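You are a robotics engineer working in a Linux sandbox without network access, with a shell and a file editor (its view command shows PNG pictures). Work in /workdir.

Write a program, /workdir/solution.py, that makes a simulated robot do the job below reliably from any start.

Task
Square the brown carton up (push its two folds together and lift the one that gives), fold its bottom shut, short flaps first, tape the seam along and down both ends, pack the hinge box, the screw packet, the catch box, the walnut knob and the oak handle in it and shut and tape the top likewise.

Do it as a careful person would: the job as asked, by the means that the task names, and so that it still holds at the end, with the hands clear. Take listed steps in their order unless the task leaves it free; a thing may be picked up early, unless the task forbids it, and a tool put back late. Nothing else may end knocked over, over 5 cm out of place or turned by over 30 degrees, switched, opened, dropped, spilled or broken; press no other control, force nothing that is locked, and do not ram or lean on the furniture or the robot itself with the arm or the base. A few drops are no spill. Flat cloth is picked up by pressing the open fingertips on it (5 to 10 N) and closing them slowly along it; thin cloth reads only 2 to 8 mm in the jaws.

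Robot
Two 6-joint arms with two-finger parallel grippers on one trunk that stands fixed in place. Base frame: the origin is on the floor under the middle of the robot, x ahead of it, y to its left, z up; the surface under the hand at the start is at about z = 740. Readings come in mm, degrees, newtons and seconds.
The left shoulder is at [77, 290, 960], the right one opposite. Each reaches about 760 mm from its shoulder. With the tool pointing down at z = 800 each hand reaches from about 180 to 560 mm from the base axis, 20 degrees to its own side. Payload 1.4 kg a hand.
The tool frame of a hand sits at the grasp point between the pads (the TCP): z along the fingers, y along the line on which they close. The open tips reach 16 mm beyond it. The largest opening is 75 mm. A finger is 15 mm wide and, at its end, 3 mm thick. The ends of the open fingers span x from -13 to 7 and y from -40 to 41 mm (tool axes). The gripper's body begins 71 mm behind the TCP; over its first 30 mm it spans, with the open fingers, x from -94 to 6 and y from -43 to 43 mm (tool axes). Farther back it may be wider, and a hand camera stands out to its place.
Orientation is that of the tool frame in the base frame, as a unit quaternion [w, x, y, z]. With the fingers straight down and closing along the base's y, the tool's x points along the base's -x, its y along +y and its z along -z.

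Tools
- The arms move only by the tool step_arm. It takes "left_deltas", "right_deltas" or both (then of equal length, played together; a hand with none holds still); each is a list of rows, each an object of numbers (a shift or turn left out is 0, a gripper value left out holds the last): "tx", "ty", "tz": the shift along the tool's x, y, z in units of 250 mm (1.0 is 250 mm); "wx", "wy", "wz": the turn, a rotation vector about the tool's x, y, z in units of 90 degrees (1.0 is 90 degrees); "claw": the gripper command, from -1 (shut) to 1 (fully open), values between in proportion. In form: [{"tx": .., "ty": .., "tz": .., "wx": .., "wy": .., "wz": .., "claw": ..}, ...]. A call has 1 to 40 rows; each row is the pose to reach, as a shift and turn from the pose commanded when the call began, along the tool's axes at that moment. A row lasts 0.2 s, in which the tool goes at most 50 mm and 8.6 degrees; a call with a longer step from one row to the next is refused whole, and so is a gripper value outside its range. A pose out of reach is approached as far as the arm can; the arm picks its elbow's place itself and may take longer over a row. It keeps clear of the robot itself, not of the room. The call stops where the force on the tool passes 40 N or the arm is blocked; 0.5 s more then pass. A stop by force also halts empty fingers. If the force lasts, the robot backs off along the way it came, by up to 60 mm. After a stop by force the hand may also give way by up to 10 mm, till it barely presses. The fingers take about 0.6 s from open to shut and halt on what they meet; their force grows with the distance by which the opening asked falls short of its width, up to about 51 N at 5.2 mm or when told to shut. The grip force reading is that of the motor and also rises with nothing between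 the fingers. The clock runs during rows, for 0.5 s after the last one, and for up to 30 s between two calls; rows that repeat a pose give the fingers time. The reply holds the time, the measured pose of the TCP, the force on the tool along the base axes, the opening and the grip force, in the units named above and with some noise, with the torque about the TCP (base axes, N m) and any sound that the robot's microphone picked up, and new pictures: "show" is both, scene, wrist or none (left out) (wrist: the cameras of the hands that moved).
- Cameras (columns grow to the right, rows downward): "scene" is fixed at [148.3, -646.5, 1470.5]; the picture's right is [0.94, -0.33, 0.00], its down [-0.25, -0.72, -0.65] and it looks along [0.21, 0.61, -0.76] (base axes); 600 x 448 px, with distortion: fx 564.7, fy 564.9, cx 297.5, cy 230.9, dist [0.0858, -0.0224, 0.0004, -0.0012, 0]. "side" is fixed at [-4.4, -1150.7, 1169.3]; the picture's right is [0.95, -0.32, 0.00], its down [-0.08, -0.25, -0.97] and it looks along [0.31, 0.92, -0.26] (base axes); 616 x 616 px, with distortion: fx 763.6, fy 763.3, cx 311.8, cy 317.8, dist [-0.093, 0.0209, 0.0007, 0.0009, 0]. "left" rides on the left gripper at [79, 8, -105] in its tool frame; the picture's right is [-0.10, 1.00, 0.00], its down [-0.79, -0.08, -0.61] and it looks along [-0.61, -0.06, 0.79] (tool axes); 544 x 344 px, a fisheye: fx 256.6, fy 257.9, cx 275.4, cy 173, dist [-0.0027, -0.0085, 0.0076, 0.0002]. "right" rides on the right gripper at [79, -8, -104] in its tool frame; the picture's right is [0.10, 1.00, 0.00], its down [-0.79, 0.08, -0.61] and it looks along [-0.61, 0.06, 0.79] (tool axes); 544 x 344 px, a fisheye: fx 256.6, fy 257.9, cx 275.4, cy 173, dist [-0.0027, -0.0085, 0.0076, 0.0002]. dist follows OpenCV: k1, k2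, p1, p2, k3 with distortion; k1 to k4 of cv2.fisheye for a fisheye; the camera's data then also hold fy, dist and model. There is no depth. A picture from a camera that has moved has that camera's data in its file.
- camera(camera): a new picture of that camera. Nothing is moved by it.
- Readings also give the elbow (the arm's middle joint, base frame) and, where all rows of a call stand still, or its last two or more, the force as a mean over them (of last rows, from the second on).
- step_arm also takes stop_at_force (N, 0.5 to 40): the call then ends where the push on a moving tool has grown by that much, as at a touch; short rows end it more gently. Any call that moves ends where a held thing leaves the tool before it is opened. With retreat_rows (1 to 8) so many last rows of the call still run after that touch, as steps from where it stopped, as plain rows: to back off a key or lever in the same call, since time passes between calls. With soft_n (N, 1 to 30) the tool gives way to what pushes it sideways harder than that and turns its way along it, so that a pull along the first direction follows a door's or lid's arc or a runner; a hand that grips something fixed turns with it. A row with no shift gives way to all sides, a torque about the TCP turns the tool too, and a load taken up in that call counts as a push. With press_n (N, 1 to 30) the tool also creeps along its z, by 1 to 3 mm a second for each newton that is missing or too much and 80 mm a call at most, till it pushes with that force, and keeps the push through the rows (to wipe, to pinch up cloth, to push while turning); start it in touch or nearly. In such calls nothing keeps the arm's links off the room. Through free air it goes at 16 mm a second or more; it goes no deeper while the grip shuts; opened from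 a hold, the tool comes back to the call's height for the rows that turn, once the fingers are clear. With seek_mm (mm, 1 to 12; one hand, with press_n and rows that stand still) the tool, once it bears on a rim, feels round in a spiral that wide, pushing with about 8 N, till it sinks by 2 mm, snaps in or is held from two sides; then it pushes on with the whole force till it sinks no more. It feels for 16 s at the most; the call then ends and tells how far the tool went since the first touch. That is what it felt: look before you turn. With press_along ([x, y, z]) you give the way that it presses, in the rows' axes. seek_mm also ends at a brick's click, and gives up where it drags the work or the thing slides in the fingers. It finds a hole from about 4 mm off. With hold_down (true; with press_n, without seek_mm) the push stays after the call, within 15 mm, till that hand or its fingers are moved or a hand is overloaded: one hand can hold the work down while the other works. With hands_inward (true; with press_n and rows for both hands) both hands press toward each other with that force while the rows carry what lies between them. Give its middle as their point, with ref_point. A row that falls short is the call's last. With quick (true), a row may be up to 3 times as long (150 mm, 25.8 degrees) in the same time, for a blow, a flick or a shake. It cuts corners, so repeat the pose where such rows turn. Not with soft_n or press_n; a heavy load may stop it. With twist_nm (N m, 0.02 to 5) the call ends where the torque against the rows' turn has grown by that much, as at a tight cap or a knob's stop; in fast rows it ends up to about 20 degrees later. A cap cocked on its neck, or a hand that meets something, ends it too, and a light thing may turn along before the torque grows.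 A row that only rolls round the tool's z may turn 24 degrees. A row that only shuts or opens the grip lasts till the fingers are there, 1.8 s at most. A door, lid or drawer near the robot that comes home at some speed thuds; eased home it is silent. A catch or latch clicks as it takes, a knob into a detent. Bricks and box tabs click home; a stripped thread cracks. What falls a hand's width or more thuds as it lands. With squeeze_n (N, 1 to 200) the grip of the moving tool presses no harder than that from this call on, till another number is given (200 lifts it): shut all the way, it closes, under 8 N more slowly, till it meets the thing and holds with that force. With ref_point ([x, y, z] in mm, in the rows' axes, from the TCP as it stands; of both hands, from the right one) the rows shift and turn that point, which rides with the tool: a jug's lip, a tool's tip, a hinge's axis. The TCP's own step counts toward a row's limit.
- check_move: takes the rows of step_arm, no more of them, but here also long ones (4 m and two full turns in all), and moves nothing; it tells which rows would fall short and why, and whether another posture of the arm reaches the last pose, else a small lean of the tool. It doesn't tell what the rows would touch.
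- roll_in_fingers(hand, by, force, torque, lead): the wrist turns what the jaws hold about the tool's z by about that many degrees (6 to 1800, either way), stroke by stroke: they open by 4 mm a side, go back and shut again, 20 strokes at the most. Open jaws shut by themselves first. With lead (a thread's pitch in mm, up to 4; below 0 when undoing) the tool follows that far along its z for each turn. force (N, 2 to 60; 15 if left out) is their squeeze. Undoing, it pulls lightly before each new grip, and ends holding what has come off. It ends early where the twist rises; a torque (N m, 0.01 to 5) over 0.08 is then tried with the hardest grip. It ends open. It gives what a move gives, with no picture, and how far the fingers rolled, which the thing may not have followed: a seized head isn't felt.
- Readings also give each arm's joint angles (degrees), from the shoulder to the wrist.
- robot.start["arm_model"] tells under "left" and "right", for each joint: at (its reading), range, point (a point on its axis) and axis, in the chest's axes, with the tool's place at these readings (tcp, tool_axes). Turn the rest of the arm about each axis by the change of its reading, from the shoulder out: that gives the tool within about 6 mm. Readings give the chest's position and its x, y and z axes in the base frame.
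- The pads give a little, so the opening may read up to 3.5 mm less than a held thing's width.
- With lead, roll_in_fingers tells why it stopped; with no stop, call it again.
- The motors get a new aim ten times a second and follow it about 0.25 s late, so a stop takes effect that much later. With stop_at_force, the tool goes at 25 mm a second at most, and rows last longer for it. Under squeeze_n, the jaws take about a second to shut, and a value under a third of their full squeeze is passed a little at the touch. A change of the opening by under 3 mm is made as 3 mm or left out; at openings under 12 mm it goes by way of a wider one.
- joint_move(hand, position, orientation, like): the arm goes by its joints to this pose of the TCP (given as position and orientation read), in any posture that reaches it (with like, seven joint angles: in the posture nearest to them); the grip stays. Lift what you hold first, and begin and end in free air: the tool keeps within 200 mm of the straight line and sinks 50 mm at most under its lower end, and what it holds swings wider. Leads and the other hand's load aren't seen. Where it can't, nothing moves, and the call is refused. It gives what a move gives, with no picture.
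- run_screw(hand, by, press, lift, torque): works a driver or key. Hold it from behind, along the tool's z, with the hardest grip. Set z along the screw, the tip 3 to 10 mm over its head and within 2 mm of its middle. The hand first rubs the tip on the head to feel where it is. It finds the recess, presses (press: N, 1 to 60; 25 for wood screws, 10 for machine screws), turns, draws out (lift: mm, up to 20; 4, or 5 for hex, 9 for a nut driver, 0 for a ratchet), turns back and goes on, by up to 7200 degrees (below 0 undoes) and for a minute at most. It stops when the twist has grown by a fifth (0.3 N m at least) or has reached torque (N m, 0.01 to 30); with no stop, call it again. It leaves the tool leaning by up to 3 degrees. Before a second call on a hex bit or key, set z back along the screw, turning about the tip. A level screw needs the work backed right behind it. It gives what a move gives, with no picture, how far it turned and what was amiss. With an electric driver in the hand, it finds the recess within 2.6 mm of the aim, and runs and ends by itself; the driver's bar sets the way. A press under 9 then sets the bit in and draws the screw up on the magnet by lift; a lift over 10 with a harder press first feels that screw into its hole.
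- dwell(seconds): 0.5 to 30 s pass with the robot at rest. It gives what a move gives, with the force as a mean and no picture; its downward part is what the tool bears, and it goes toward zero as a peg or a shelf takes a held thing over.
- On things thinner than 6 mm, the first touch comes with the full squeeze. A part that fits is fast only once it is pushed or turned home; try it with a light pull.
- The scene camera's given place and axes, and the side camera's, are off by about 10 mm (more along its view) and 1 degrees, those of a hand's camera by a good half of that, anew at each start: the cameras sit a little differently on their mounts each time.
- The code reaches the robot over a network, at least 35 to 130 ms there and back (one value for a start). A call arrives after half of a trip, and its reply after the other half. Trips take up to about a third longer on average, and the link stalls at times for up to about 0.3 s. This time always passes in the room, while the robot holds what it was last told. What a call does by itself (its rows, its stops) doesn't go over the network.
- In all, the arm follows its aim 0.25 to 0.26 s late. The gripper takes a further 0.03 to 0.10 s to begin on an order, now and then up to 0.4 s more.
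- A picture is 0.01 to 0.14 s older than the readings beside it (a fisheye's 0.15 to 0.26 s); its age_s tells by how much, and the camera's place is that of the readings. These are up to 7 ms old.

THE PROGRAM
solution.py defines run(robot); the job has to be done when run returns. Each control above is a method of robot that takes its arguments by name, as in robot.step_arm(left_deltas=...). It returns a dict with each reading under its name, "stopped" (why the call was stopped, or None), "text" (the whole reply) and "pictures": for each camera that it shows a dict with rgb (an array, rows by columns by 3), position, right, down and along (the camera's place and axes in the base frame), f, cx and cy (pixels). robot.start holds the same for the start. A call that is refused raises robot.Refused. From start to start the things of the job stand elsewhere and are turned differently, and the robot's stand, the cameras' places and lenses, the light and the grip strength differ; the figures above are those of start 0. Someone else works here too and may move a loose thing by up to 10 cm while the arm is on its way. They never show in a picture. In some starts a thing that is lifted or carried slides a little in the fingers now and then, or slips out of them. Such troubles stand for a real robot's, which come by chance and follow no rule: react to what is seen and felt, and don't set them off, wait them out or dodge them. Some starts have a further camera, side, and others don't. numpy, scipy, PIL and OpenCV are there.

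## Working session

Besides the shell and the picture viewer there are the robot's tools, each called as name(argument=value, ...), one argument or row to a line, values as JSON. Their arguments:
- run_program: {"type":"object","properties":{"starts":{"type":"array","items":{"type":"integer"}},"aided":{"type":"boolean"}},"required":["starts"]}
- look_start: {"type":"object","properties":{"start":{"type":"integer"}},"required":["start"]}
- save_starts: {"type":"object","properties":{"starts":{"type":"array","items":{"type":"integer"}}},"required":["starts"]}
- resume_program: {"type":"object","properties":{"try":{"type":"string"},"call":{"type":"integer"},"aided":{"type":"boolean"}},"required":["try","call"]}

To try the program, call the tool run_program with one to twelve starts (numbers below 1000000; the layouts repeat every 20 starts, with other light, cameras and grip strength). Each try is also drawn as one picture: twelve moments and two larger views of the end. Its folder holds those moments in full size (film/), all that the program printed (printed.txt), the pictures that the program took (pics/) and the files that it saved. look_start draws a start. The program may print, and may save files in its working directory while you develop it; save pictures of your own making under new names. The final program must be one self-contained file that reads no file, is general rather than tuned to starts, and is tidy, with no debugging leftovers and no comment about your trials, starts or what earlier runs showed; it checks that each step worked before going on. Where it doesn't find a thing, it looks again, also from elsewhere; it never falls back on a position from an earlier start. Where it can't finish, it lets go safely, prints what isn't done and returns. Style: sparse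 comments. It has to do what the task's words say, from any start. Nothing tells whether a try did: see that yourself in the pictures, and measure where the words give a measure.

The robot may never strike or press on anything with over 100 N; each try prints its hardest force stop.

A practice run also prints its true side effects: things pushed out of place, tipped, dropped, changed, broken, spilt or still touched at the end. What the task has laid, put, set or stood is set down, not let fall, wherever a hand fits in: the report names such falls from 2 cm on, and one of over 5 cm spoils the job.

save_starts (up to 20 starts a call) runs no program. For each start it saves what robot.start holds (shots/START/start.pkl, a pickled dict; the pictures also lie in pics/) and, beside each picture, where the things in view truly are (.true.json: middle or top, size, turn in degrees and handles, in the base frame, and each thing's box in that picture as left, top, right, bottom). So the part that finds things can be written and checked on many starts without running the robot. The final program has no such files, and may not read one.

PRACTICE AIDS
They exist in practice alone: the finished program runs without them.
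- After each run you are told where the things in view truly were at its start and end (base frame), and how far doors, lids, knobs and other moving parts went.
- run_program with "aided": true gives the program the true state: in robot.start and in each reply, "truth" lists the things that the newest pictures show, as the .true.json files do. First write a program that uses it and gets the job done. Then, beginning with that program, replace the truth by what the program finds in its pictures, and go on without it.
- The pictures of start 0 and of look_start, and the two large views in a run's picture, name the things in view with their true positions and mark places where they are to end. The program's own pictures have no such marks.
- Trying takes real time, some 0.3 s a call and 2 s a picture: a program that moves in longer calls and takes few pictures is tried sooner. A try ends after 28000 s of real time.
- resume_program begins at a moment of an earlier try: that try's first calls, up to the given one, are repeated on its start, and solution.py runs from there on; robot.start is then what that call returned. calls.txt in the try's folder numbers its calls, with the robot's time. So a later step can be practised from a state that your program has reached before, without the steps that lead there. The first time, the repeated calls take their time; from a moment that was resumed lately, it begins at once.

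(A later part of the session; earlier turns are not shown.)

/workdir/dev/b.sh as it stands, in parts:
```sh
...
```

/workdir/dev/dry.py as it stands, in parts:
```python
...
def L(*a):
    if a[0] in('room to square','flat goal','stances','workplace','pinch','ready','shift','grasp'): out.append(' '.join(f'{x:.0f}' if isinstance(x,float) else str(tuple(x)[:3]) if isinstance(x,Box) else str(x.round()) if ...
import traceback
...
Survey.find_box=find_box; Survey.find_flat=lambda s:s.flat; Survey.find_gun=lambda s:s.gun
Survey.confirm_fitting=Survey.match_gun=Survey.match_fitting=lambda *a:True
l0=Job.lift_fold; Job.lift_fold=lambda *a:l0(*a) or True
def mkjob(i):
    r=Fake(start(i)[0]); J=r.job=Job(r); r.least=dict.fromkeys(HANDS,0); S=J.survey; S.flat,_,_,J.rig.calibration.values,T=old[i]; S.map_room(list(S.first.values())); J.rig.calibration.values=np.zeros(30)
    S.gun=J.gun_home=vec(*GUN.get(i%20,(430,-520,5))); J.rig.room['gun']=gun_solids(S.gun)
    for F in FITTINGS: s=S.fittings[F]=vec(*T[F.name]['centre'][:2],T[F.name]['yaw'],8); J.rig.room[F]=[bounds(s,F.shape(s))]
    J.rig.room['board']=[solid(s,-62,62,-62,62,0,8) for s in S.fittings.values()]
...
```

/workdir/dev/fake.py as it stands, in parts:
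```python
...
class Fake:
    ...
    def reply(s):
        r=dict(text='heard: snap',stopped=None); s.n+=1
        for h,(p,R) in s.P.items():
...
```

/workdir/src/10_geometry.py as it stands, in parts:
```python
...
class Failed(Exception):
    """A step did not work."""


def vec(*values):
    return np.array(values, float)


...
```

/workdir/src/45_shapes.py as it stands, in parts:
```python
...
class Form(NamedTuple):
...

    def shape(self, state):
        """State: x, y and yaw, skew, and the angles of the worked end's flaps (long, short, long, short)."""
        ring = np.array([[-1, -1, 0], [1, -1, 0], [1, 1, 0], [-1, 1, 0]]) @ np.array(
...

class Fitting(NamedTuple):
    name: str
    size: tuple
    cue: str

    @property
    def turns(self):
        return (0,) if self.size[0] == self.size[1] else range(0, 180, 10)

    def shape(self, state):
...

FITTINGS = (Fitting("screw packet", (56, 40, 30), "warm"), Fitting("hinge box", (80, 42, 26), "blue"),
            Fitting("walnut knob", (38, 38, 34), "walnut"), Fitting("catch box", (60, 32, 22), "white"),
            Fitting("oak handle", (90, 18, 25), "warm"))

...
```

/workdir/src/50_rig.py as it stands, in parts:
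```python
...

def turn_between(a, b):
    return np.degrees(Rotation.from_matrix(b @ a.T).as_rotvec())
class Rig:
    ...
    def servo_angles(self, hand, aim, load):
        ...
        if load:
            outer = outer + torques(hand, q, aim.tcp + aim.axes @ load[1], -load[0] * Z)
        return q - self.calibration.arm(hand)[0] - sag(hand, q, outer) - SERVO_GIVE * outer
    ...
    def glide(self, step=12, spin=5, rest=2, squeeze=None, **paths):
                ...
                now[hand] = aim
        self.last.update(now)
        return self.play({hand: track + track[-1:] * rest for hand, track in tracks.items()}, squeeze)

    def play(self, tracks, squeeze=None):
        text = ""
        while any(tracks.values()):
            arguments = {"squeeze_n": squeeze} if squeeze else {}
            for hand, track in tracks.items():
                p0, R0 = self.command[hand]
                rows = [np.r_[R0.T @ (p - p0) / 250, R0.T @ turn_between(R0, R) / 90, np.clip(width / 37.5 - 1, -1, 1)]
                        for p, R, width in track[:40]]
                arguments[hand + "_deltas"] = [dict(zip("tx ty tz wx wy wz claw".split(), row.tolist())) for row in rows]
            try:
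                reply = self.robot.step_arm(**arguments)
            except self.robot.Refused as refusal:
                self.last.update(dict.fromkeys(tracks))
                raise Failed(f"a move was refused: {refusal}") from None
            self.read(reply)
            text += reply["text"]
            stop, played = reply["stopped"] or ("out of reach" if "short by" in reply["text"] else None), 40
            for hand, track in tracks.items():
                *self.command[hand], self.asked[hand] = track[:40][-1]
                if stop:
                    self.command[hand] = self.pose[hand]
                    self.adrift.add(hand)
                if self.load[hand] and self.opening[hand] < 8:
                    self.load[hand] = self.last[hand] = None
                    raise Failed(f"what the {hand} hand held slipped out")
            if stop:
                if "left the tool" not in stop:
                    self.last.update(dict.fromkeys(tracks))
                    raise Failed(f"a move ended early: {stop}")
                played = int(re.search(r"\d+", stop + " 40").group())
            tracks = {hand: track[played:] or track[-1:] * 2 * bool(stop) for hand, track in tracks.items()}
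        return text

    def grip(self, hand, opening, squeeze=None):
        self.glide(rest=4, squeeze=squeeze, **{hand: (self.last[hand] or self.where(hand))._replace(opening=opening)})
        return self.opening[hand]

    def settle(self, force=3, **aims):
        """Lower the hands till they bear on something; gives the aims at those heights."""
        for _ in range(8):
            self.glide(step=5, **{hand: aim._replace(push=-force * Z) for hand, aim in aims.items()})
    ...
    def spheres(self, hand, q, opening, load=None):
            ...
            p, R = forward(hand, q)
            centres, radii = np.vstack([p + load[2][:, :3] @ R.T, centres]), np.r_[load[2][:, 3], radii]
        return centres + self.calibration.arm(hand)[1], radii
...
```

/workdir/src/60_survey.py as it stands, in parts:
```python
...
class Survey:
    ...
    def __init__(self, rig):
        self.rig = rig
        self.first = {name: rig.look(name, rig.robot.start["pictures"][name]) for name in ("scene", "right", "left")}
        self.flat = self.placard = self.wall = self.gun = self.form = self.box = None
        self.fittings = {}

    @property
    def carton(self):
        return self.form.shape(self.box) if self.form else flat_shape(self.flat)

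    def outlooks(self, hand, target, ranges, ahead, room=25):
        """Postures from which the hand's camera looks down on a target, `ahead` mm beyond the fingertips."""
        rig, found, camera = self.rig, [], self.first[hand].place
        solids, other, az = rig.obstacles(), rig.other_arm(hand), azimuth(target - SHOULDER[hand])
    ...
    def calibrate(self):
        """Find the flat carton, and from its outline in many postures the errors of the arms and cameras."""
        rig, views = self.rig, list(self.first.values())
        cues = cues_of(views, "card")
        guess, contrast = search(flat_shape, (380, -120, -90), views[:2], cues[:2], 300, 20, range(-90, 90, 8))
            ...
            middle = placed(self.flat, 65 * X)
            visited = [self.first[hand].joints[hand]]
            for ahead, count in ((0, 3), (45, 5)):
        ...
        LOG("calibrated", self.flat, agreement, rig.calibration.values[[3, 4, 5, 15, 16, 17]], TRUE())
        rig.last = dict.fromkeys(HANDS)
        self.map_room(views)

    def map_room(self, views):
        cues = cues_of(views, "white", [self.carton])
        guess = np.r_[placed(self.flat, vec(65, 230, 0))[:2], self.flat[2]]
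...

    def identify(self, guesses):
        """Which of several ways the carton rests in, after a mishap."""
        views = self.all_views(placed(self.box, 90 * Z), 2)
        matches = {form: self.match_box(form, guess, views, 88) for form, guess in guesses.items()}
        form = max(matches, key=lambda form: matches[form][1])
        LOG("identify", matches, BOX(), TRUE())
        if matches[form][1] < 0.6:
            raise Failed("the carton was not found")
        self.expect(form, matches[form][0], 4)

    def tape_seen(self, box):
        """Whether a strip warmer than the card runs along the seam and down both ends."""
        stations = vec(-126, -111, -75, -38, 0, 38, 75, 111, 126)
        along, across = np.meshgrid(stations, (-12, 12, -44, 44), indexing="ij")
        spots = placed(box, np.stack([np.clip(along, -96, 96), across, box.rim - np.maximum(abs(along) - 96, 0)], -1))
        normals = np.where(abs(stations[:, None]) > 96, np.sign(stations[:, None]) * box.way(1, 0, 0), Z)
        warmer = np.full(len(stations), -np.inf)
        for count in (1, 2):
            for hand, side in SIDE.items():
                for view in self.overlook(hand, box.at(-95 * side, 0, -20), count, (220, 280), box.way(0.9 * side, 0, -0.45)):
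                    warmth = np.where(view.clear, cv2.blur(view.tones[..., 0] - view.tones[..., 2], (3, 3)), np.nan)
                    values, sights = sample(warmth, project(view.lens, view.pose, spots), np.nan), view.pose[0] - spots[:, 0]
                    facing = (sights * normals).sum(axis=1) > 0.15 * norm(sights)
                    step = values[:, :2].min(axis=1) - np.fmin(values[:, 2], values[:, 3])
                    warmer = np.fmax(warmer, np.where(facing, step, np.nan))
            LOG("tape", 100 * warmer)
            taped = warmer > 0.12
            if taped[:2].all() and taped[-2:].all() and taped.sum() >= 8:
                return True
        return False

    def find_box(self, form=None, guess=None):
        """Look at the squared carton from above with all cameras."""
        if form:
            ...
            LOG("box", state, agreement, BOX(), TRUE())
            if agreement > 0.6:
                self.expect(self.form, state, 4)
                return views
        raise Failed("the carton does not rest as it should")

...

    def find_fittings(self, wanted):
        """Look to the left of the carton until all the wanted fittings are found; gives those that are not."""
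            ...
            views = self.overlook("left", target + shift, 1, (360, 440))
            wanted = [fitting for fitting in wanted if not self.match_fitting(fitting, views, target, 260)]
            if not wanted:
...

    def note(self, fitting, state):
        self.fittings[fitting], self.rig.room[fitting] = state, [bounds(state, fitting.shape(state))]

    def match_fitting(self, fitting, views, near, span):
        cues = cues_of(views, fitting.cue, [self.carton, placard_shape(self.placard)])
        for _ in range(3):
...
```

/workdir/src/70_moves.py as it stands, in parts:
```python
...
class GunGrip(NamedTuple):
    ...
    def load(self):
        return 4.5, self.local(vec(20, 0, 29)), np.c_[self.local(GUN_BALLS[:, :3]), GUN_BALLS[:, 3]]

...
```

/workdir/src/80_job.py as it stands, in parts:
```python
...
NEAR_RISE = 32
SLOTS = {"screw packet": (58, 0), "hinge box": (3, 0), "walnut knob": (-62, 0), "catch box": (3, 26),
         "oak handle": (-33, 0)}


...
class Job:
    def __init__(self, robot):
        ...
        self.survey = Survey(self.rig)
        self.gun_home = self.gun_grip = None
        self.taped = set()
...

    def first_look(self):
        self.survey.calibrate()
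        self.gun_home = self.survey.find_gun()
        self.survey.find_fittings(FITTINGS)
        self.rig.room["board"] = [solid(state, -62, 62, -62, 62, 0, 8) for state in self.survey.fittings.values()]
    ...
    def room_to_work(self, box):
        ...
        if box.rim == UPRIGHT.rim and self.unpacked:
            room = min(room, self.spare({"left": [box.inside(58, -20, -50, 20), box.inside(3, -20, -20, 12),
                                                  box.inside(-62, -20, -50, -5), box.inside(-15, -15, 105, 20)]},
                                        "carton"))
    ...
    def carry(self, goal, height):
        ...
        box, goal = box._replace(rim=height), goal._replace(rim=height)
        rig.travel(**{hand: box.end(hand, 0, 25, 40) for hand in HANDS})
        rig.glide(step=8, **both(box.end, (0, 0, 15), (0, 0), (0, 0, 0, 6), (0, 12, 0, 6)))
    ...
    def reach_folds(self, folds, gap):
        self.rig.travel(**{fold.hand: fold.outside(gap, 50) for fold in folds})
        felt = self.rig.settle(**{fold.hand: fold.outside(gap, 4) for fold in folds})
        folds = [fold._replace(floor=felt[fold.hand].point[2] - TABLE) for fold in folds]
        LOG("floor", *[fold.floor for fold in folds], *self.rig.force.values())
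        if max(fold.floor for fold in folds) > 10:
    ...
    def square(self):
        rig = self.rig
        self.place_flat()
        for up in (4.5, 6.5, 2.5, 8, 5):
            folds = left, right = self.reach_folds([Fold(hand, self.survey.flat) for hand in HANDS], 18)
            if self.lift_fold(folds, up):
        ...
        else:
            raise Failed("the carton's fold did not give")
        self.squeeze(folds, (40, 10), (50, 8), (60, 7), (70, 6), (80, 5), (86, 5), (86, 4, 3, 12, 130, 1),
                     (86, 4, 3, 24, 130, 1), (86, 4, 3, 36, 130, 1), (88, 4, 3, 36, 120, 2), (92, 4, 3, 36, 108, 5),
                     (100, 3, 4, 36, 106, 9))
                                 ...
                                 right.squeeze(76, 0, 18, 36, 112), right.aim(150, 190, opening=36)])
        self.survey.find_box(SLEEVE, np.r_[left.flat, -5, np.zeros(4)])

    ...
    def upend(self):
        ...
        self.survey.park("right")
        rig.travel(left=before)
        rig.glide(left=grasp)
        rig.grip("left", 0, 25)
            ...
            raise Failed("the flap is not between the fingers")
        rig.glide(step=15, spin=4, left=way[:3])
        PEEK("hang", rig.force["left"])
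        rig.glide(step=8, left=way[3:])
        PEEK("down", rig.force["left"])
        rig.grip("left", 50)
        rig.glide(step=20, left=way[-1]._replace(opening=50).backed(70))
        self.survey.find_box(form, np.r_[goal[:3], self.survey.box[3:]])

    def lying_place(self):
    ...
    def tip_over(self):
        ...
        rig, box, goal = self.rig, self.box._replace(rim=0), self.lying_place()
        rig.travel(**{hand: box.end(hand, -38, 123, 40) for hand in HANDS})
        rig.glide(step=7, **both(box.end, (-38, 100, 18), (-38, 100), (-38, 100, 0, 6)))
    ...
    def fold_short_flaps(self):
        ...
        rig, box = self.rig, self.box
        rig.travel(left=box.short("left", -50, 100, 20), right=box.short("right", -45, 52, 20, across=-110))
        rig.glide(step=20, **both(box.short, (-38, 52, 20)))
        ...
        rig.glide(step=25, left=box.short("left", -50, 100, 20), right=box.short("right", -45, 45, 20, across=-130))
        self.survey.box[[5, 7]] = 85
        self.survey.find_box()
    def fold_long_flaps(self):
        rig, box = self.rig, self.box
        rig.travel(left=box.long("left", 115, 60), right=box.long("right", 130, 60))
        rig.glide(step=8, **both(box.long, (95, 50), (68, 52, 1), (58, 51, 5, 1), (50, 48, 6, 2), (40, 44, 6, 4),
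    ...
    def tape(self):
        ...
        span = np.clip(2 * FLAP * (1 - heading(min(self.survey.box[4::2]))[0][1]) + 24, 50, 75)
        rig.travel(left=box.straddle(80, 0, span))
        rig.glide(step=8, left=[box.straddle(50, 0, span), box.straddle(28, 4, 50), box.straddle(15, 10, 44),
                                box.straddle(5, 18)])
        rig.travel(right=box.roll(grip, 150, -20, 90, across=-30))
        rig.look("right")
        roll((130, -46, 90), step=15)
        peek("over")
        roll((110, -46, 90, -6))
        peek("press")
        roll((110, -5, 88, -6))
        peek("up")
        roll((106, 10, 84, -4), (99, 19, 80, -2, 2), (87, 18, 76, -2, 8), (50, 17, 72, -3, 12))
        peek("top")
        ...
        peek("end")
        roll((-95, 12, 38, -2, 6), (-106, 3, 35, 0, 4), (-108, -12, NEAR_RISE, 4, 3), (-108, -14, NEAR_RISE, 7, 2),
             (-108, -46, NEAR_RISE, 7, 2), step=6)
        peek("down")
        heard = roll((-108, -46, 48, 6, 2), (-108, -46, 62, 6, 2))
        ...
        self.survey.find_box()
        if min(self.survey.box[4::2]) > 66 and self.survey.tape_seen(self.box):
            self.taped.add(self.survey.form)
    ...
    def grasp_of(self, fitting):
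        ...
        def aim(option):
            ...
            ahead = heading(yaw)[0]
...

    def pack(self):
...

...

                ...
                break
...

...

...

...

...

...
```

```bash
cd /workdir && dev/l.sh 070_start0 "## turn the top" 200 | sed 's/| C.*//' | grep -vE "close|lower|held" | tail -22; cat > /tmp/a.py <<'E'
from off import *
run='070_start0'; k=steps(run)[-1][0]
job=jobat(run,k); rig=job.rig
for box in (job.box,Box(430,-80,-46,99),Box(430,-120,-46,99),Box(410,-80,-46,99)):
  print(box)
  for along in (62,12,-25,-66):
    print(along,[(sw,int(rig.ease('left',box.inside(along,-20,-60,sw),rig.room['body']))) for sw in range(-15,36,10)],rig.posture('left',box.inside(along,-20,-60,along/4)))
E
dev/py /tmp/a.py | sed -E 's/ +/ /g'
```

```text
390 ## pack the walnut knob 1334
393 walnut knob [295.5 308.9 -3.3 6.7] 0.43 0.42 | [388, -134, 787] -110 t1
393 walnut knob [346.3 327.4 -4.7 7.5] 0.39 0.37 | [388, -134, 787] -110 t1
395 walnut knob [293.3 306.8 -25.4 6.9] 0.52 0.43 | [388, -134, 787] -110 t1
395 walnut knob [332.8 332.9 -14.5 8.1] 0.37 0.38 | [388, -134, 787] -110 t1
399 walnut knob [347.7 332.9 5 6.7] 0.50 0.49 | [388, -134, 787] -110 t1
401 FAILED pack the walnut knob the walnut knob was not found [('pack', 1639), ('pick', 1610)]
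402 failed 
413 identify {Form(rim=162, lying=False): (array([405.9, -132.6, -48.8, -0.2, 87.6, 77 , 87.6, 78.5]), (0.8623188405797102)), Form(rim=99, lying=True): (array([394.9, -83.1, 40.3, 5.2, -3 , 0 , -15.2,
413 room to work 16.73
413 ## pack the walnut knob 1388
424 FAILED pack the walnut knob the walnut knob was not found [('pack', 1639), ('pick', 1610)]
425 failed 
436 identify {Form(rim=162, lying=False): (array([405.7, -133.4, -48.5, -0.4, 87.5, 75.7, 87.9, 78.7]), (0.8940298507462686)), Form(rim=99, lying=True): (array([440 , -103.2, -48.4, -1.4, 3.8, 0.1, -3
436 room to work 16.73
436 ## pack the walnut knob 1438
447 FAILED pack the walnut knob the walnut knob was not found [('pack', 1639), ('pick', 1610)]
448 failed 
459 identify {Form(rim=162, lying=False): (array([405.6, -133.4, -48.6, -0.5, 87.3, 74.4, 87.3, 78.3]), (0.8748137108792846)), Form(rim=99, lying=True): (array([438.6, -103.7, -49.3, -2.2, 5.9, -2.4, 
459 room to work 16.73
459 FAILED END could not pack the walnut knob [('work', 1718)]
460 failed 
Box(x=np.float64(404.98286659108334), y=np.float64(-132.75195596645793), yaw=np.float64(-48.519419887292095), rim=99)
62 [(-15, -289), (-5, -207), (5, -122), (15, -37), (25, 39), (35, 40)] [-53.1 80.5 9.1 64.1 13.2 -94.5]
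12 [(-15, -190), (-5, -108), (5, -24), (15, 38), (25, 38), (35, 39)] [-53.2 79.6 5.3 77.5 12.2 -94.8]
-25 [(-15, -117), (-5, -35), (5, 38), (15, 38), (25, 38), (35, 38)] [-53.3 79.8 2.8 86.5 11.4 -94.8]
-66 [(-15, -36), (-5, 34), (5, 37), (15, 37), (25, 36), (35, 37)] [-53.4 80.8 1.8 95.8 10.6 -94.7]
Box(x=430, y=-80, yaw=-46, rim=99)
62 [(-15, -240), (-5, -158), (5, -73), (15, 25), (25, 45), (35, 45)] [-47.5 70.6 40.6 53.6 12.4 -91.5]
12 [(-15, -141), (-5, -59), (5, 37), (15, 45), (25, 45), (35, 45)] [-47.5 71.6 36.7 69.1 12.1 -91.6]
-25 [(-15, -67), (-5, 23), (5, 45), (15, 45), (25, 45), (35, 45)] [-47.6 73.2 33.7 79.7 11.8 -91.6]
-66 [(-15, 4), (-5, 45), (5, 45), (15, 44), (25, 44), (35, 44)] [-47.6 74.8 32.4 89.6 11.5 -91.6]
Box(x=430, y=-120, yaw=-46, rim=99)
62 [(-15, -300), (-5, -218), (5, -134), (15, -49), (25, 40), (35, 40)] [-50.2 80.5 3.3 64. 13.1 -94.2]
12 [(-15, -202), (-5, -120), (5, -35), (15, 39), (25, 39), (35, 39)] [-50.3 79.7 -0.5 77.3 12.2 -94.4]
-25 [(-15, -128), (-5, -47), (5, 39), (15, 38), (25, 38), (35, 39)] [-50.4 79.9 -3. 86.4 11.5 -94.5]
-66 [(-15, -47), (-5, 30), (5, 38), (15, 38), (25, 37), (35, 38)] [-50.5 80.8 -4. 95.6 10.7 -94.4]
Box(x=410, y=-80, yaw=-46, rim=99)
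62 [(-15, -214), (-5, -132), (5, -47), (15, 42), (25, 42), (35, 42)] [-49.1 65.4 50.9 48.9 12.8 -93.1]
12 [(-15, -115), (-5, -33), (5, 42), (15, 42), (25, 41), (35, 42)] [-49.2 65.8 48.1 63.8 12.1 -93.2]
-25 [(-15, -42), (-5, 33), (5, 41), (15, 41), (25, 41), (35, 41)] [-49.2 66.9 46.2 73.8 11.6 -93.3]
-66 [(-15, 14), (-5, 41), (5, 41), (15, 40), (25, 40), (35, 40)] [-49.3 68.3 45.4 83.4 11. -93.2]
```

```bash
cd /workdir && grep -h pinched runs/070*/log.txt | cut -c1-30 | tr '\n' ';'; cat > /tmp/e.py <<'E'
from ed import *
# ---- loads and slips
sub('''def turn_between(a, b):''','''class Load(NamedTuple):
    """What a hand holds: its width in the jaws, its weight and centre, and spheres that cover it (tool axes)."""

    width: float
    weight: float = 0
    centre: np.ndarray = np.zeros(3)
    balls: np.ndarray = np.zeros((0, 4))


def turn_between(a, b):''')
sub("aim.tcp + aim.axes @ load[1], -load[0] * Z)","aim.tcp + aim.axes @ load.centre, -load.weight * Z)")
sub("np.vstack([p + load[2][:, :3] @ R.T, centres]), np.r_[load[2][:, 3], radii]","np.vstack([p + load.balls[:, :3] @ R.T, centres]), np.r_[load.balls[:, 3], radii]")
sub("return 4.5, self.local(vec(20, 0, 29)), np.c_[self.local(GUN_BALLS[:, :3]), GUN_BALLS[:, 3]]","return Load(22, 4.5, self.local(vec(20, 0, 29)), np.c_[self.local(GUN_BALLS[:, :3]), GUN_BALLS[:, 3]])")
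sub('''    """A step did not work."""
''','''    """A step did not work."""


class Slipped(Failed):
    """A hand has lost what it held."""
''')
method('play','''
    def play(self, tracks, squeeze=None):
        """Run rows of poses and openings. A stop for a thing that left the fingers counts only if the load is gone."""
        text = ""
        while any(tracks.values()):
            heard, stop = self.send({hand: track[:40] for hand, track in tracks.items()}, squeeze)
            text += heard
            if not stop:
                tracks = {hand: track[40:] for hand, track in tracks.items()}
                continue
            if "left the tool" not in stop:
                raise Failed(f"a move ended early: {stop}")
            self.send({hand: [(*self.pose[hand], self.asked[hand])] * 5 for hand in tracks if self.load[hand]})
            for hand, track in tracks.items():
                rest = track[int(re.search(r"\\d+", stop + " 40").group()):] or track[-1:]
                (p0, R0), (p, R, width) = self.command[hand], rest[0]
                tracks[hand] = [(p0 + t * (p - p0), turn_by(t * turn_between(R0, R)) @ R0, width)
                                for t in (0.25, 0.5, 0.75)] + rest
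        return text

    def send(self, tracks, squeeze=None):
        if not tracks:
            return "", None
        arguments = {"squeeze_n": squeeze} if squeeze else {}
        for hand, track in tracks.items():
            p0, R0 = self.command[hand]
            rows = [np.r_[R0.T @ (p - p0) / 250, R0.T @ turn_between(R0, R) / 90, np.clip(width / 37.5 - 1, -1, 1)]
                    for p, R, width in track]
            arguments[hand + "_deltas"] = [dict(zip("tx ty tz wx wy wz claw".split(), row.tolist())) for row in rows]
        try:
            reply = self.robot.step_arm(**arguments)
        except self.robot.Refused as refusal:
            raise Failed(f"a move was refused: {refusal}") from None
        self.read(reply)
        stop = reply["stopped"] or ("out of reach" if "short by" in reply["text"] else None)
        for hand, track in tracks.items():
            *self.command[hand], self.asked[hand] = track[-1]
            if stop:
                self.command[hand] = self.pose[hand]
                self.adrift.add(hand)
        for hand, load in self.load.items():
            if load and self.opening[hand] < 0.4 * load.width:
                self.load[hand] = None
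                raise Slipped(f"what the {hand} hand held slipped out")
        return reply["text"], stop
''')
sub('''        self.last.update(now)
        return self.play({hand: track + track[-1:] * rest for hand, track in tracks.items()}, squeeze)
''','''        self.last.update(dict.fromkeys(paths))
        text = self.play({hand: track + track[-1:] * rest for hand, track in tracks.items()}, squeeze)
        self.last.update(now)
        return text
''')
# ---- survey
method('identify','''
    def identify(self, guesses):
        """Which of the given ways the carton rests in, after a mishap. None stands for flat."""
        self.lost = guesses
        forms = [form for form in guesses if form]
        if forms:
            views = self.all_views(placed(np.mean([guesses[form] for form in forms], axis=0), 90 * Z), 2)
            matches = {form: self.match_box(form, guesses[form], views, 88) for form in forms}
            form = max(matches, key=lambda form: matches[form][1])
            LOG("identify", list(matches.values()), BOX(), TRUE())
            if matches[form][1] > 0.6:
                self.expect(form, matches[form][0], 4)
                self.lost = None
                return
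        if None not in guesses:
            raise Failed("the carton was not found")
        self.find_flat()
        self.lost = None

    def confirm_carton(self):
        """With the hands about to touch it: is it still where it was seen?"""
        shape, state = (self.form.shape, self.box) if self.form else (flat_shape, self.flat)
        views = [self.rig.look(name) for name in (*HANDS, "scene")]
        cues = self.card_cues(views)
        here, anywhere = (search(shape, state, views, cues, span, 10, range(-turns, turns + 1, 6))[1]
                          for span, turns in ((10, 6), (110, 30)))
        LOG("still there", here, anywhere)
        if anywhere > max(here + 0.2, 0.35):
            raise Failed("the carton has been moved")
''')
sub("self.flat = self.placard = self.wall = self.gun = self.form = self.box = None","self.flat = self.placard = self.wall = self.gun = self.form = self.box = self.lost = None")
method('tape_seen','''
    def tape_seen(self, box):
        """Whether a strip warmer than the card runs along the seam and down the ends. The far one may be out of sight."""
        stations = vec(-126, -111, -75, -38, 0, 38, 75, 115)
        along, across = np.meshgrid(stations, (-12, 12, -44, 44), indexing="ij")
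        spots = placed(box, np.stack([np.clip(along, -96, 96), across, box.rim - np.maximum(abs(along) - 96, 0)], -1))
        normals = np.where(abs(stations[:, None]) > 96, np.sign(stations[:, None]) * box.way(1, 0, 0), Z)
        warmer = np.full(len(stations), np.nan)
        for count in (1, 2):
            for hand, side in SIDE.items():
                for view in self.overlook(hand, box.at(-95 * side, 0, -20), count, (220, 280), box.way(side, 0, -0.45)):
                    warmth = np.where(view.clear, cv2.blur(view.tones[..., 0] - view.tones[..., 2], (3, 3)), np.nan)
                    values = sample(warmth, project(view.lens, view.pose, spots), np.nan)
                    sights = view.pose[0] - spots[:, 0]
                    facing = (sights * normals).sum(axis=1) > 0.3 * norm(sights)
                    step = values[:, :2].min(axis=1) - np.fmin(values[:, 2], values[:, 3])
                    warmer = np.fmax(warmer, np.where(facing, step, np.nan))
            LOG("tape", 100 * warmer)
            taped = warmer > 0.12
            if taped[:2].all() and taped[2:-1].sum() >= 4 and (taped[-1] or np.isnan(warmer[-1])):
                return True
        return False
''')
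# ---- tape
sub('''        rig.travel(left=box.straddle(80, 0, span))
''','''        self.approach(left=box.straddle(80, 0, span))
''')
sub('''        rig.travel(right=box.roll(grip, 150, -20, 90, across=-30))
        rig.look("right")
        roll((130, -46, 90), step=15)
        peek("over")
        roll((110, -46, 90, -6))
        peek("press")
        roll((110, -5, 88, -6))
        peek("up")
''','''        if abs(box.local(rig.where("left").point)[2] - 4) > 14:
            raise Failed("the flaps do not lie flat under the fingers")
        rig.travel(right=box.roll(grip, 150, -20, 90, across=-30))
        for push in (-6, -8, -10):
            roll((130, -46, 90), step=15)
            roll((110, -46, 90, push))
            peek("press")
            if "rip" in roll((110, -5, 88, push)):
                break
        else:
            raise Failed("the tape's end did not stick")
''')
sub('''        roll((-95, 12, 38, -2, 6), (-106, 3, 35, 0, 4), (-108, -12, NEAR_RISE, 4, 3), (-108, -14, NEAR_RISE, 7, 2),
             (-108, -46, NEAR_RISE, 7, 2), step=6)
''','''        roll((-95, 12, 38, -2, 6), step=6)
        for push in range(-1, -9, -1):
            roll((-106, 3, 35, push, 4), step=6)
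            LOG("edge", push, box.local(rig.where("right", grip.local(ROLLER)).point))
            if box.local(rig.where("right", grip.local(ROLLER)).point)[2] < -2:
                break
        roll((-108, -8, 34, 0, 4), (-108, -12, NEAR_RISE, 4, 3), (-108, -14, NEAR_RISE, 7, 2), (-108, -46, NEAR_RISE, 7, 2),
             step=6)
''')
sub('''        if min(self.survey.box[4::2]) > 66 and''','''        if min(self.survey.box[4:]) > 66 and''')
sub('''    def first_look(self):''','''    def approach(self, **aims):
        self.rig.travel(**aims)
        self.survey.confirm_carton()

    def first_look(self):''')
sub("rig.travel(**{hand: box.end(hand, 0, 25, 40) for hand in HANDS})","self.approach(**{hand: box.end(hand, 0, 25, 40) for hand in HANDS})")
sub("self.rig.travel(**{fold.hand: fold.outside(gap, 50) for fold in folds})","self.approach(**{fold.hand: fold.outside(gap, 50) for fold in folds})")
sub("        rig.travel(left=before)\n","        self.approach(left=before)\n")
sub("rig.travel(**{hand: box.end(hand, -38, 123, 40) for hand in HANDS})","self.approach(**{hand: box.end(hand, -38, 123, 40) for hand in HANDS})")
sub('rig.travel(left=box.short("left", -50, 100, 20), right','self.approach(left=box.short("left", -50, 100, 20), right')
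sub('rig.travel(left=box.long("left", 115, 60), right','self.approach(left=box.long("left", 115, 60), right')
sub('''        rig.glide(step=15, spin=4, left=way[:3])
''','''        rig.load["left"] = Load(rig.opening["left"])
        self.survey.expect(form, np.r_[goal[:3], self.survey.box[3:]])
        rig.glide(step=15, spin=4, left=way[:3])
''')
sub('''        rig.grip("left", 50)
        rig.glide(step=20, left=way[-1]._replace(opening=50).backed(70))
        self.survey.find_box(form, np.r_[goal[:3], self.survey.box[3:]])
''','''        rig.release("left", 50)
        rig.glide(step=20, left=way[-1]._replace(opening=50).backed(70))
        self.survey.find_box()
''')
sub('''    def settle(self''','''    def release(self, hand, opening):
        self.load[hand] = None
        self.grip(hand, opening)

    def settle(self''')
sub("self.survey.box[[5, 7]] = 85","self.survey.box[[5, 7]] = 90")
sub("if min(survey.box[5::2]) < 60 and max(survey.box[4::2]) < 20:","if min(survey.box[5::2]) < 40:")
E
dev/py /tmp/e.py; python3 - <<'E'
import json
for t in json.load(open('/workdir/shots/1/pics/000_scene.true.json'))['things']+json.load(open('/workdir/shots/1/pics/000_side.true.json'))['things']:
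    if 'carton' not in t['name']: print({k:v for k,v in t.items() if k not in('box','centre','yaw')})
E
```

```text
98 pinched 6.70 [-0.5  0.2  3.;321 pinched 10.60 [-0.5 -1.   ;93 pinched 5.60 [-0.1 -1.   2.;205 pinched 9.20 [-1.4 -1.   1;94 pinched 7.00 [-1.   0.2  5.;260 pinched 9.70 [-1.4 -0.6  3;95 pinched 4.10 [ 0.2 -0.1  3.;248 pinched 11.90 [-1.1 -1.3  ;{'name': 'hinge box', 'size': [80.0, 42.0, 26.0], 'tilt': 0, 'foot_top_z': [748.0, 774.0]}
{'name': 'screw packet', 'size': [56.0, 40.0, 30.0], 'tilt': 0, 'foot_top_z': [748.0, 778.0]}
{'name': 'catch box', 'size': [60.0, 32.0, 22.0], 'tilt': 0, 'foot_top_z': [748.0, 770.0]}
{'name': 'walnut knob', 'size': [38.0, 38.0, 34.0], 'tilt': 0, 'foot_top_z': [748.0, 782.0]}
{'name': 'oak handle', 'size': [90.0, 18.0, 25.0], 'tilt': 0, 'foot_top_z': [748.0, 773.0]}
{'name': 'hinge box', 'size': [80.0, 42.0, 26.0], 'tilt': 0, 'foot_top_z': [748.0, 774.0]}
{'name': 'screw packet', 'size': [56.0, 40.0, 30.0], 'tilt': 0, 'foot_top_z': [748.0, 778.0]}
{'name': 'catch box', 'size': [60.0, 32.0, 22.0], 'tilt': 0, 'foot_top_z': [748.0, 770.0]}
{'name': 'walnut knob', 'size': [38.0, 38.0, 34.0], 'tilt': 0, 'foot_top_z': [748.0, 782.0]}
{'name': 'oak handle', 'size': [90.0, 18.0, 25.0], 'tilt': 0, 'foot_top_z': [748.0, 773.0]}
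```

```bash
cd /workdir && cat > /tmp/e.py <<'E'
from ed import *
sub('rig.load["left"] = Load(rig.opening["left"])','rig.load["left"] = Load(-2)')
sub('PEEK("hang", rig.force["left"])','PEEK("hang", rig.opening["left"], rig.force["left"])')
sub('PEEK("down", rig.force["left"])','PEEK("down", rig.opening["left"], rig.force["left"])')
sub('LOG("floor", *[fold.floor for fold in folds], *self.rig.force.values())','LOG("floor", *[fold.floor for fold in folds], *self.rig.force.values(), *self.rig.opening.values())')
sub('''    def shape(self, state):
        """State: x, y, yaw and the height''','''    @property
    def rests(self):
        length, width, height = self.size
        return [self] if length == width else [self, self._replace(size=(length, height, width))]

    def shape(self, state):
        """State: x, y, yaw and the height''')
sub('''FITTINGS = (Fitting("screw packet", (56, 40, 30), "warm"), Fitting("hinge box", (80, 42, 26), "blue"),
            Fitting("walnut knob", (38, 38, 34), "walnut"), Fitting("catch box", (60, 32, 22), "white"),
            Fitting("oak handle", (90, 18, 25), "warm"))''','''FITTINGS = (Fitting("screw packet", (56, 40, 30), "warm", 60), Fitting("walnut knob", (38, 38, 34), "walnut", -64),
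            Fitting("oak handle", (90, 18, 25), "warm", -24), Fitting("catch box", (60, 32, 22), "white", 12),
            Fitting("hinge box", (80, 42, 26), "blue", 4, 24))''')
sub('''class Fitting(NamedTuple):
    name: str
    size: tuple
    cue: str
''','''class Fitting(NamedTuple):
    """A thing to pack, with its place along the box and above the box's floor."""

    name: str
    size: tuple
    cue: str
    along: float
    base: float = 0
''')
sub('''SLOTS = {"screw packet": (58, 0), "hinge box": (3, 0), "walnut knob": (-62, 0), "catch box": (3, 26),
         "oak handle": (-33, 0)}
''','')
sub('''        self.first = {name: rig.look(name, rig.robot.start["pictures"][name]) for name in ("scene", "right", "left")}
''','''        self.camera = {hand: rig.look(hand, rig.robot.start["pictures"][hand]).place for hand in HANDS}
''')
sub("        self.fittings = {}\n","        self.fittings, self.last_seen = {}, {}\n")
sub("self.rig, [], self.first[hand].place","self.rig, [], self.camera[hand]")
sub('''        rig, views = self.rig, list(self.first.values())
''','''        rig = self.rig
        rig.calibration.values[:] = 0
        views = [rig.look(name) for name in ("scene", "right", "left")]
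''')
sub("visited = [self.first[hand].joints[hand]]","visited = [views[0].joints[hand]]")
sub('''        rig.last = dict.fromkeys(HANDS)
        self.map_room(views)
''','''        rig.last = dict.fromkeys(HANDS)
        if agreement < 0.72:
            raise Failed("the pictures of the flat carton do not agree")
        self.map_room(views)
''')
method('find_fittings','''
    def find_fittings(self):
        """Look for all the fittings to the left of the carton."""
        right, back = heading(self.wall[2])
        target = placed(self.flat, 65 * X) + 70 * back
        target += right * ((placed(self.wall, 240 * X) - target) @ right)
        for shift in (0 * Z, -50 * back, 110 * back, 130 * right):
            views = self.overlook("left", target + shift, 1, (360, 440))
            for fitting in FITTINGS:
                if fitting not in self.fittings:
                    self.last_seen[fitting.name] = target
                    self.match_fitting([fitting], views, 260, 0.75)
            if len(self.fittings) == len(FITTINGS):
                break
            if self.fittings:
                target = placed(np.median(list(self.fittings.values()), axis=0), 0 * Z)

    def find_again(self, fitting):
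        """Look round where a fitting was last; gives it as it now rests, or None."""
        for shift in (0 * Z, 90 * Y, 90 * X, -90 * X, -90 * Y):
            views = self.overlook("left", self.last_seen[fitting.name] + shift, 2)
            if found := self.match_fitting(fitting.rests, views, 200, 0.5 if fitting.cue == "walnut" else 0.65):
                return found
        return None
''')
method('note','''
    def note(self, fitting, state):
        self.fittings[fitting], self.last_seen[fitting.name] = state, placed(state, 0 * Z)
        self.rig.room[fitting.name] = [bounds(state, fitting.shape(state))]
''')
method('match_fitting','''
    def match_fitting(self, rests, views, span, least):
        """Note and give the way of resting that suits the pictures best, if enough of its outline agrees."""
        known = [other.shape(state) for other, state in self.fittings.items() if other.cue == rests[0].cue]
        matches = [(least, None, None)]
        for fitting in rests:
            cues = cues_of(views, fitting.cue, [self.carton, placard_shape(self.placard), *known])
            guess = np.r_[self.last_seen[fitting.name][:2], 0, 7]
            for _ in range(3):
                state, contrast = search(fitting.shape, guess, views, cues, span, 6, fitting.turns)
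                if contrast < 0.3:
                    break
                state, agreement = refine(fitting.shape, state, (10, 10, 10, 2 * len(views)), views, cues)
                LOG(fitting.name, state, contrast, agreement, WHERE(fitting.name))
                matches.append((agreement, fitting, state))
                if agreement > 0.75:
                    break
                for view, cue in zip(views, cues):
                    cue[around(view, fitting.shape(state))] = np.nan
        _, fitting, state = max(matches, key=lambda match: match[0])
        if fitting:
            self.note(fitting, state)
        return fitting
''')
sub("self.survey.find_fittings(FITTINGS)","self.survey.find_fittings()")
sub('''aim(option).backed(45).moved(25 * Z)]}, fitting, "board"), 8)''','''aim(option).backed(45).moved(25 * Z)]}, fitting.name, "board"), 8)''')
sub("(state[3] + height - 15) * Z)","(state[3] + max(height - 15, height / 3)) * Z)")
method('pick','''
    def find_next(self):
        """A fitting that fell from over the open box and is nowhere round it lies inside."""
        fitting = self.unpacked[0]
        self.survey.park("right")
        if found := self.survey.find_again(fitting):
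            self.unpacked[0] = found
        elif (abs(self.box.local(self.survey.last_seen[fitting.name])[:2]) < (HALF_LENGTH + 30, HALF_WIDTH + 30)).all():
            self.unpacked.pop(0)

    def pick(self, fitting):
        """Take a fitting up; gives its corners in tool axes."""
        rig, survey, (length, width, height) = self.rig, self.survey, fitting.size
        rig.travel(left=self.grasp_of(fitting).backed(45).moved(25 * Z)._replace(opening=75))
        seen = survey.confirm_fitting(fitting)
        grasp = self.grasp_of(fitting)
        corners = (fitting.shape(survey.fittings.pop(fitting)).reshape(-1, 3) - grasp.tcp) @ grasp.axes
        if not seen:
            raise Failed(f"the {fitting.name} is not under the hand")
        rig.glide(left=[grasp.backed(35), grasp])
        held = rig.grip("left", 0, 15)
        LOG("held", held, rig.force["left"])
        if not min(width, height) - 8 < held < max(width, height) + 8:
            raise Failed(f"the {fitting.name} is not between the fingers")
        del rig.room[fitting.name]
        cover = np.array([[x * (length - width) / 2, 0, 15, width / 2 + 8] for x in (-1, 0, 1)])
        rig.load["left"], self.taken_at = Load(held, 1, 15 * Z, cover), grasp._replace(opening=0)
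        rig.glide(step=20, left=self.taken_at.backed(30).moved(50 * Z))
        return corners
''')
method('pack','''
    def pack(self):
        rig, box, fitting = self.rig, self.box, self.unpacked[0]
        sway = np.clip(fitting.along / 4, -12, 15)

        def inside(*place):
            return choose([box.inside(*place, sway + more) for more in range(40)],
                          lambda aim: rig.ease("left", aim, rig.room["body"]), 20)[0]

        self.survey.park("right")
        corners, slot = self.pick(fitting), vec(fitting.along, -20, fitting.base + 8 - box.rim)
        place = slot + 20 * Z
        for _ in range(2):
            aim = inside(*place)
            spots = box.local(aim.point + corners @ aim.axes.T)
            place += slot - (spots[:, 0].mean(), slot[1], spots[:, 2].min())
        way = [inside(-15, -15, 112), inside(0.3 * place[0] - 5, -17, 45), aim.moved(box.at(*place) - aim.point + 40 * Z)]
        self.approach(left=way[0])
        try:
            rig.glide(step=15, left=way[1:])
            for down in (16, 24, 30, 35, 40):
                rig.glide(step=5, left=way[2].moved(-down * Z))
                LOG("lower", down, box.local(rig.where("left", 0 * Z).point) - place, rig.force["left"])
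                if rig.force["left"][2] > 6:
                    break
            rig.release("left", rig.opening["left"] + 10)
        except Slipped:
            pass
        finally:
            rig.glide(step=20, left=[aim._replace(opening=rig.asked["left"]) for aim in way[::-1]])
        self.unpacked.remove(fitting)
        self.taken_at = None
        self.survey.find_box()
        LOG(*[WHERE(f.name) for f in FITTINGS[:5 - len(self.unpacked)]])
''')
sub("self.gun_home = self.gun_grip = None","self.gun_home = self.gun_grip = self.taken_at = None")
sub('''[box.inside(58, -20, -50, 20), box.inside(3, -20, -20, 12),
                                                  box.inside(-62, -20, -50, -5), box.inside(-15, -15, 105, 20)]''','''[box.inside(58, -20, -58, 19), box.inside(-62, -20, -58, -6),
                                                  box.inside(-15, -15, 105, 20)]''')
sub('''        if survey.form is None:
            return "square''','''        if survey.lost:
            return "find the carton again", self.recover
        if survey.form is None:
            return "square''')
sub('''            return f"pack the {self.unpacked[0].name}", self.pack
''','''            fitting = self.unpacked[0]
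            if fitting not in survey.fittings:
                return f"find the {fitting.name}", self.find_next
            return f"pack the {fitting.name}", self.pack
''')
method('let_go','''
    def let_go(self):
        """Put back whatever is held and draw the hands back."""
        rig, taken_at = self.rig, self.taken_at
        if rig.load["right"]:
            self.back_off()
            self.survey.park("left")
            rig.travel(right=self.gun_grip.aim(self.survey.gun, 90))
            self.lay_gun(self.gun_grip, self.survey.gun)
        if taken_at and rig.load["left"]:
            rig.travel(left=taken_at.backed(30).moved(50 * Z))
            rig.glide(step=8, left=taken_at)
        if taken_at:
            self.survey.last_seen[self.unpacked[0].name], self.taken_at = placed(rig.where("left").point, 0 * Z), None
        for hand in HANDS:
            if rig.load[hand] or rig.opening[hand] > rig.asked[hand] + 1.5:
                rig.release(hand, min(rig.opening[hand] + 20, 75))
        self.back_off()
''')
method('recover','''
    def recover(self):
        self.let_go()
        self.survey.identify()
        if "gun" not in self.rig.room:
            self.survey.find_gun()
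''')
method('identify','''
    def identify(self):
        """Which of the ways in question the carton rests in, after a mishap. None stands for flat."""
        guesses = {form: guess for form, guess in self.lost.items() if form}
        views = guesses and self.all_views(placed(np.mean(list(guesses.values()), axis=0), 90 * Z), 2)
        matches = [(form, *self.match_box(form, guess, views, 88)) for form, guess in guesses.items()]
        LOG("identify", matches, BOX(), TRUE())
        form, state, _ = max(matches + [(None, None, 0.55)], key=lambda match: match[2])
        if form:
            self.expect(form, state, 4)
        elif None in self.lost:
            self.find_flat()
        else:
            raise Failed("the carton was not found")
        self.lost = None
''')
method('work','''
    def work(self):
        survey, tries = self.survey, collections.Counter()
        while step := self.next_step():
            name, action = step
            tries[name] += 1
            if tries[name] > (15 if survey.lost else 5):
                raise Failed(f"could not {name}")
            MARK(self, name)
            before = {survey.form: survey.box}
            try:
                action()
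            except Failed as failure:
                FAIL(name, failure)
                survey.lost = survey.lost or {**before, survey.form: survey.box}
        for hand in HANDS:
            survey.park(hand)
''')
sub('''            if agreement > 0.6:
                self.expect(self.form, state, 4)
                return views
''','''            if agreement > 0.68 - 0.07 * count:
                self.expect(self.form, state, 4)
                return
''')
E
dev/py /tmp/e.py; sed -n '/def find_gun/,/def match_gun/p' src/60_survey.py
```

```text
    def find_gun(self):
        """Look for the tape gun to the right of the carton, or where it lay before."""
        right, back = heading(self.wall[2])
        first = placed(self.flat, 65 * X) + 350 * right if self.gun is None else placed(self.gun, 0 * Z)
        for shift in (0 * Z, -120 * back, 150 * right, 150 * back):
            if self.match_gun(self.overlook("right", first + shift), first + shift, 200):
                return self.gun
        raise Failed("the tape gun was not found")

    def match_gun(self, views, near, span):
```

```bash
cd /workdir && dev/py - <<'E'
from ed import *
sub("for shift in (0 * Z, -120 * back, 150 * right, 150 * back):","for shift in (0 * Z, -120 * back, 150 * right, 150 * back, -200 * right):")
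sub('''            raise Failed("the carton's fold did not give")
''','''            raise Failed("the carton's fold did not give")
        self.survey.expect(SLEEVE, np.r_[left.flat, -5, np.zeros(4)])
''')
sub("self.survey.find_box(SLEEVE, np.r_[left.flat, -5, np.zeros(4)])","self.survey.find_box()")
s=open('dev/dry.py').read()
s=s.replace("list(S.first.values())","[J.rig.look(n,r.start['pictures'][n]) for n in('scene','right','left')]").replace("Survey.confirm_fitting=","Survey.confirm_carton=Survey.confirm_fitting=")
s=s.replace("s=S.fittings[F]=vec(*T[F.name]['centre'][:2],T[F.name]['yaw'],8); J.rig.room[F]=[bounds(s,F.shape(s))]","S.note(F,vec(*T[F.name]['centre'][:2],T[F.name]['yaw'],8))").replace(",'grasp'","")
open('dev/dry.py','w').write(s)
s=open('dev/fake.py').read().replace("heard: snap","heard: rip, snap"); open('dev/fake.py','w').write(s)
E
(dev/py dev/dry.py 0 5 > /tmp/d1 2>&1 & dev/py dev/dry.py 9 12 > /tmp/d2 2>&1; wait); cat /tmp/d1 /tmp/d2 | cut -c1-500; dev/b.sh
```

```text
0 3 s 61 841 | room -16 | flat [420 -90 -88] 11 | stanc [(30, 0, 0, 14), (15, 0, 0, 15)] | workp (390, -180, -48) 24 | pinch (55, 50, -20) 39 | shift [ 329 -501  18] 3 | FAILED tape the bottom the flaps do not lie flat under the fingers [('tape', 1651)] | FAILED x [('work', 1846), ('FAIL', 9)]
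5 2 s 62 841 | room -23 | flat [400 -90 -96] 14 | stanc [(30, 0, 0, 14), (15, 0, 0, 15)] | workp (390, -180, -48) 24 | pinch (55, 50, -20) 26 | shift [ 525 -474  39] 23 | FAILED tape the bottom the flaps do not lie flat under the fingers [('tape', 1651)] | FAILED x [('work', 1846), ('FAIL', 9)]
9 2 s 62 827 | room -17 | flat [380 -70 -80] 14 | stanc [(30, -15, 0, 14), (30, 0, 0, 14)] | workp (390, -180, -48) 24 | pinch (45, 50, -20) 20 | shift [ 430 -545  25] 23 | FAILED tape the bottom the flaps do not lie flat under the fingers [('tape', 1651)] | FAILED x [('work', 1846), ('FAIL', 9)]
12 2 s 56 775 | room 14 | workp (390, -180, -48) 24 | pinch (55, 50, -20) 28 | shift [ 430 -545  25] 23 | FAILED tape the bottom the flaps do not lie flat under the fingers [('tape', 1651)] | FAILED x [('work', 1846), ('FAIL', 9)]
1928 lines
```

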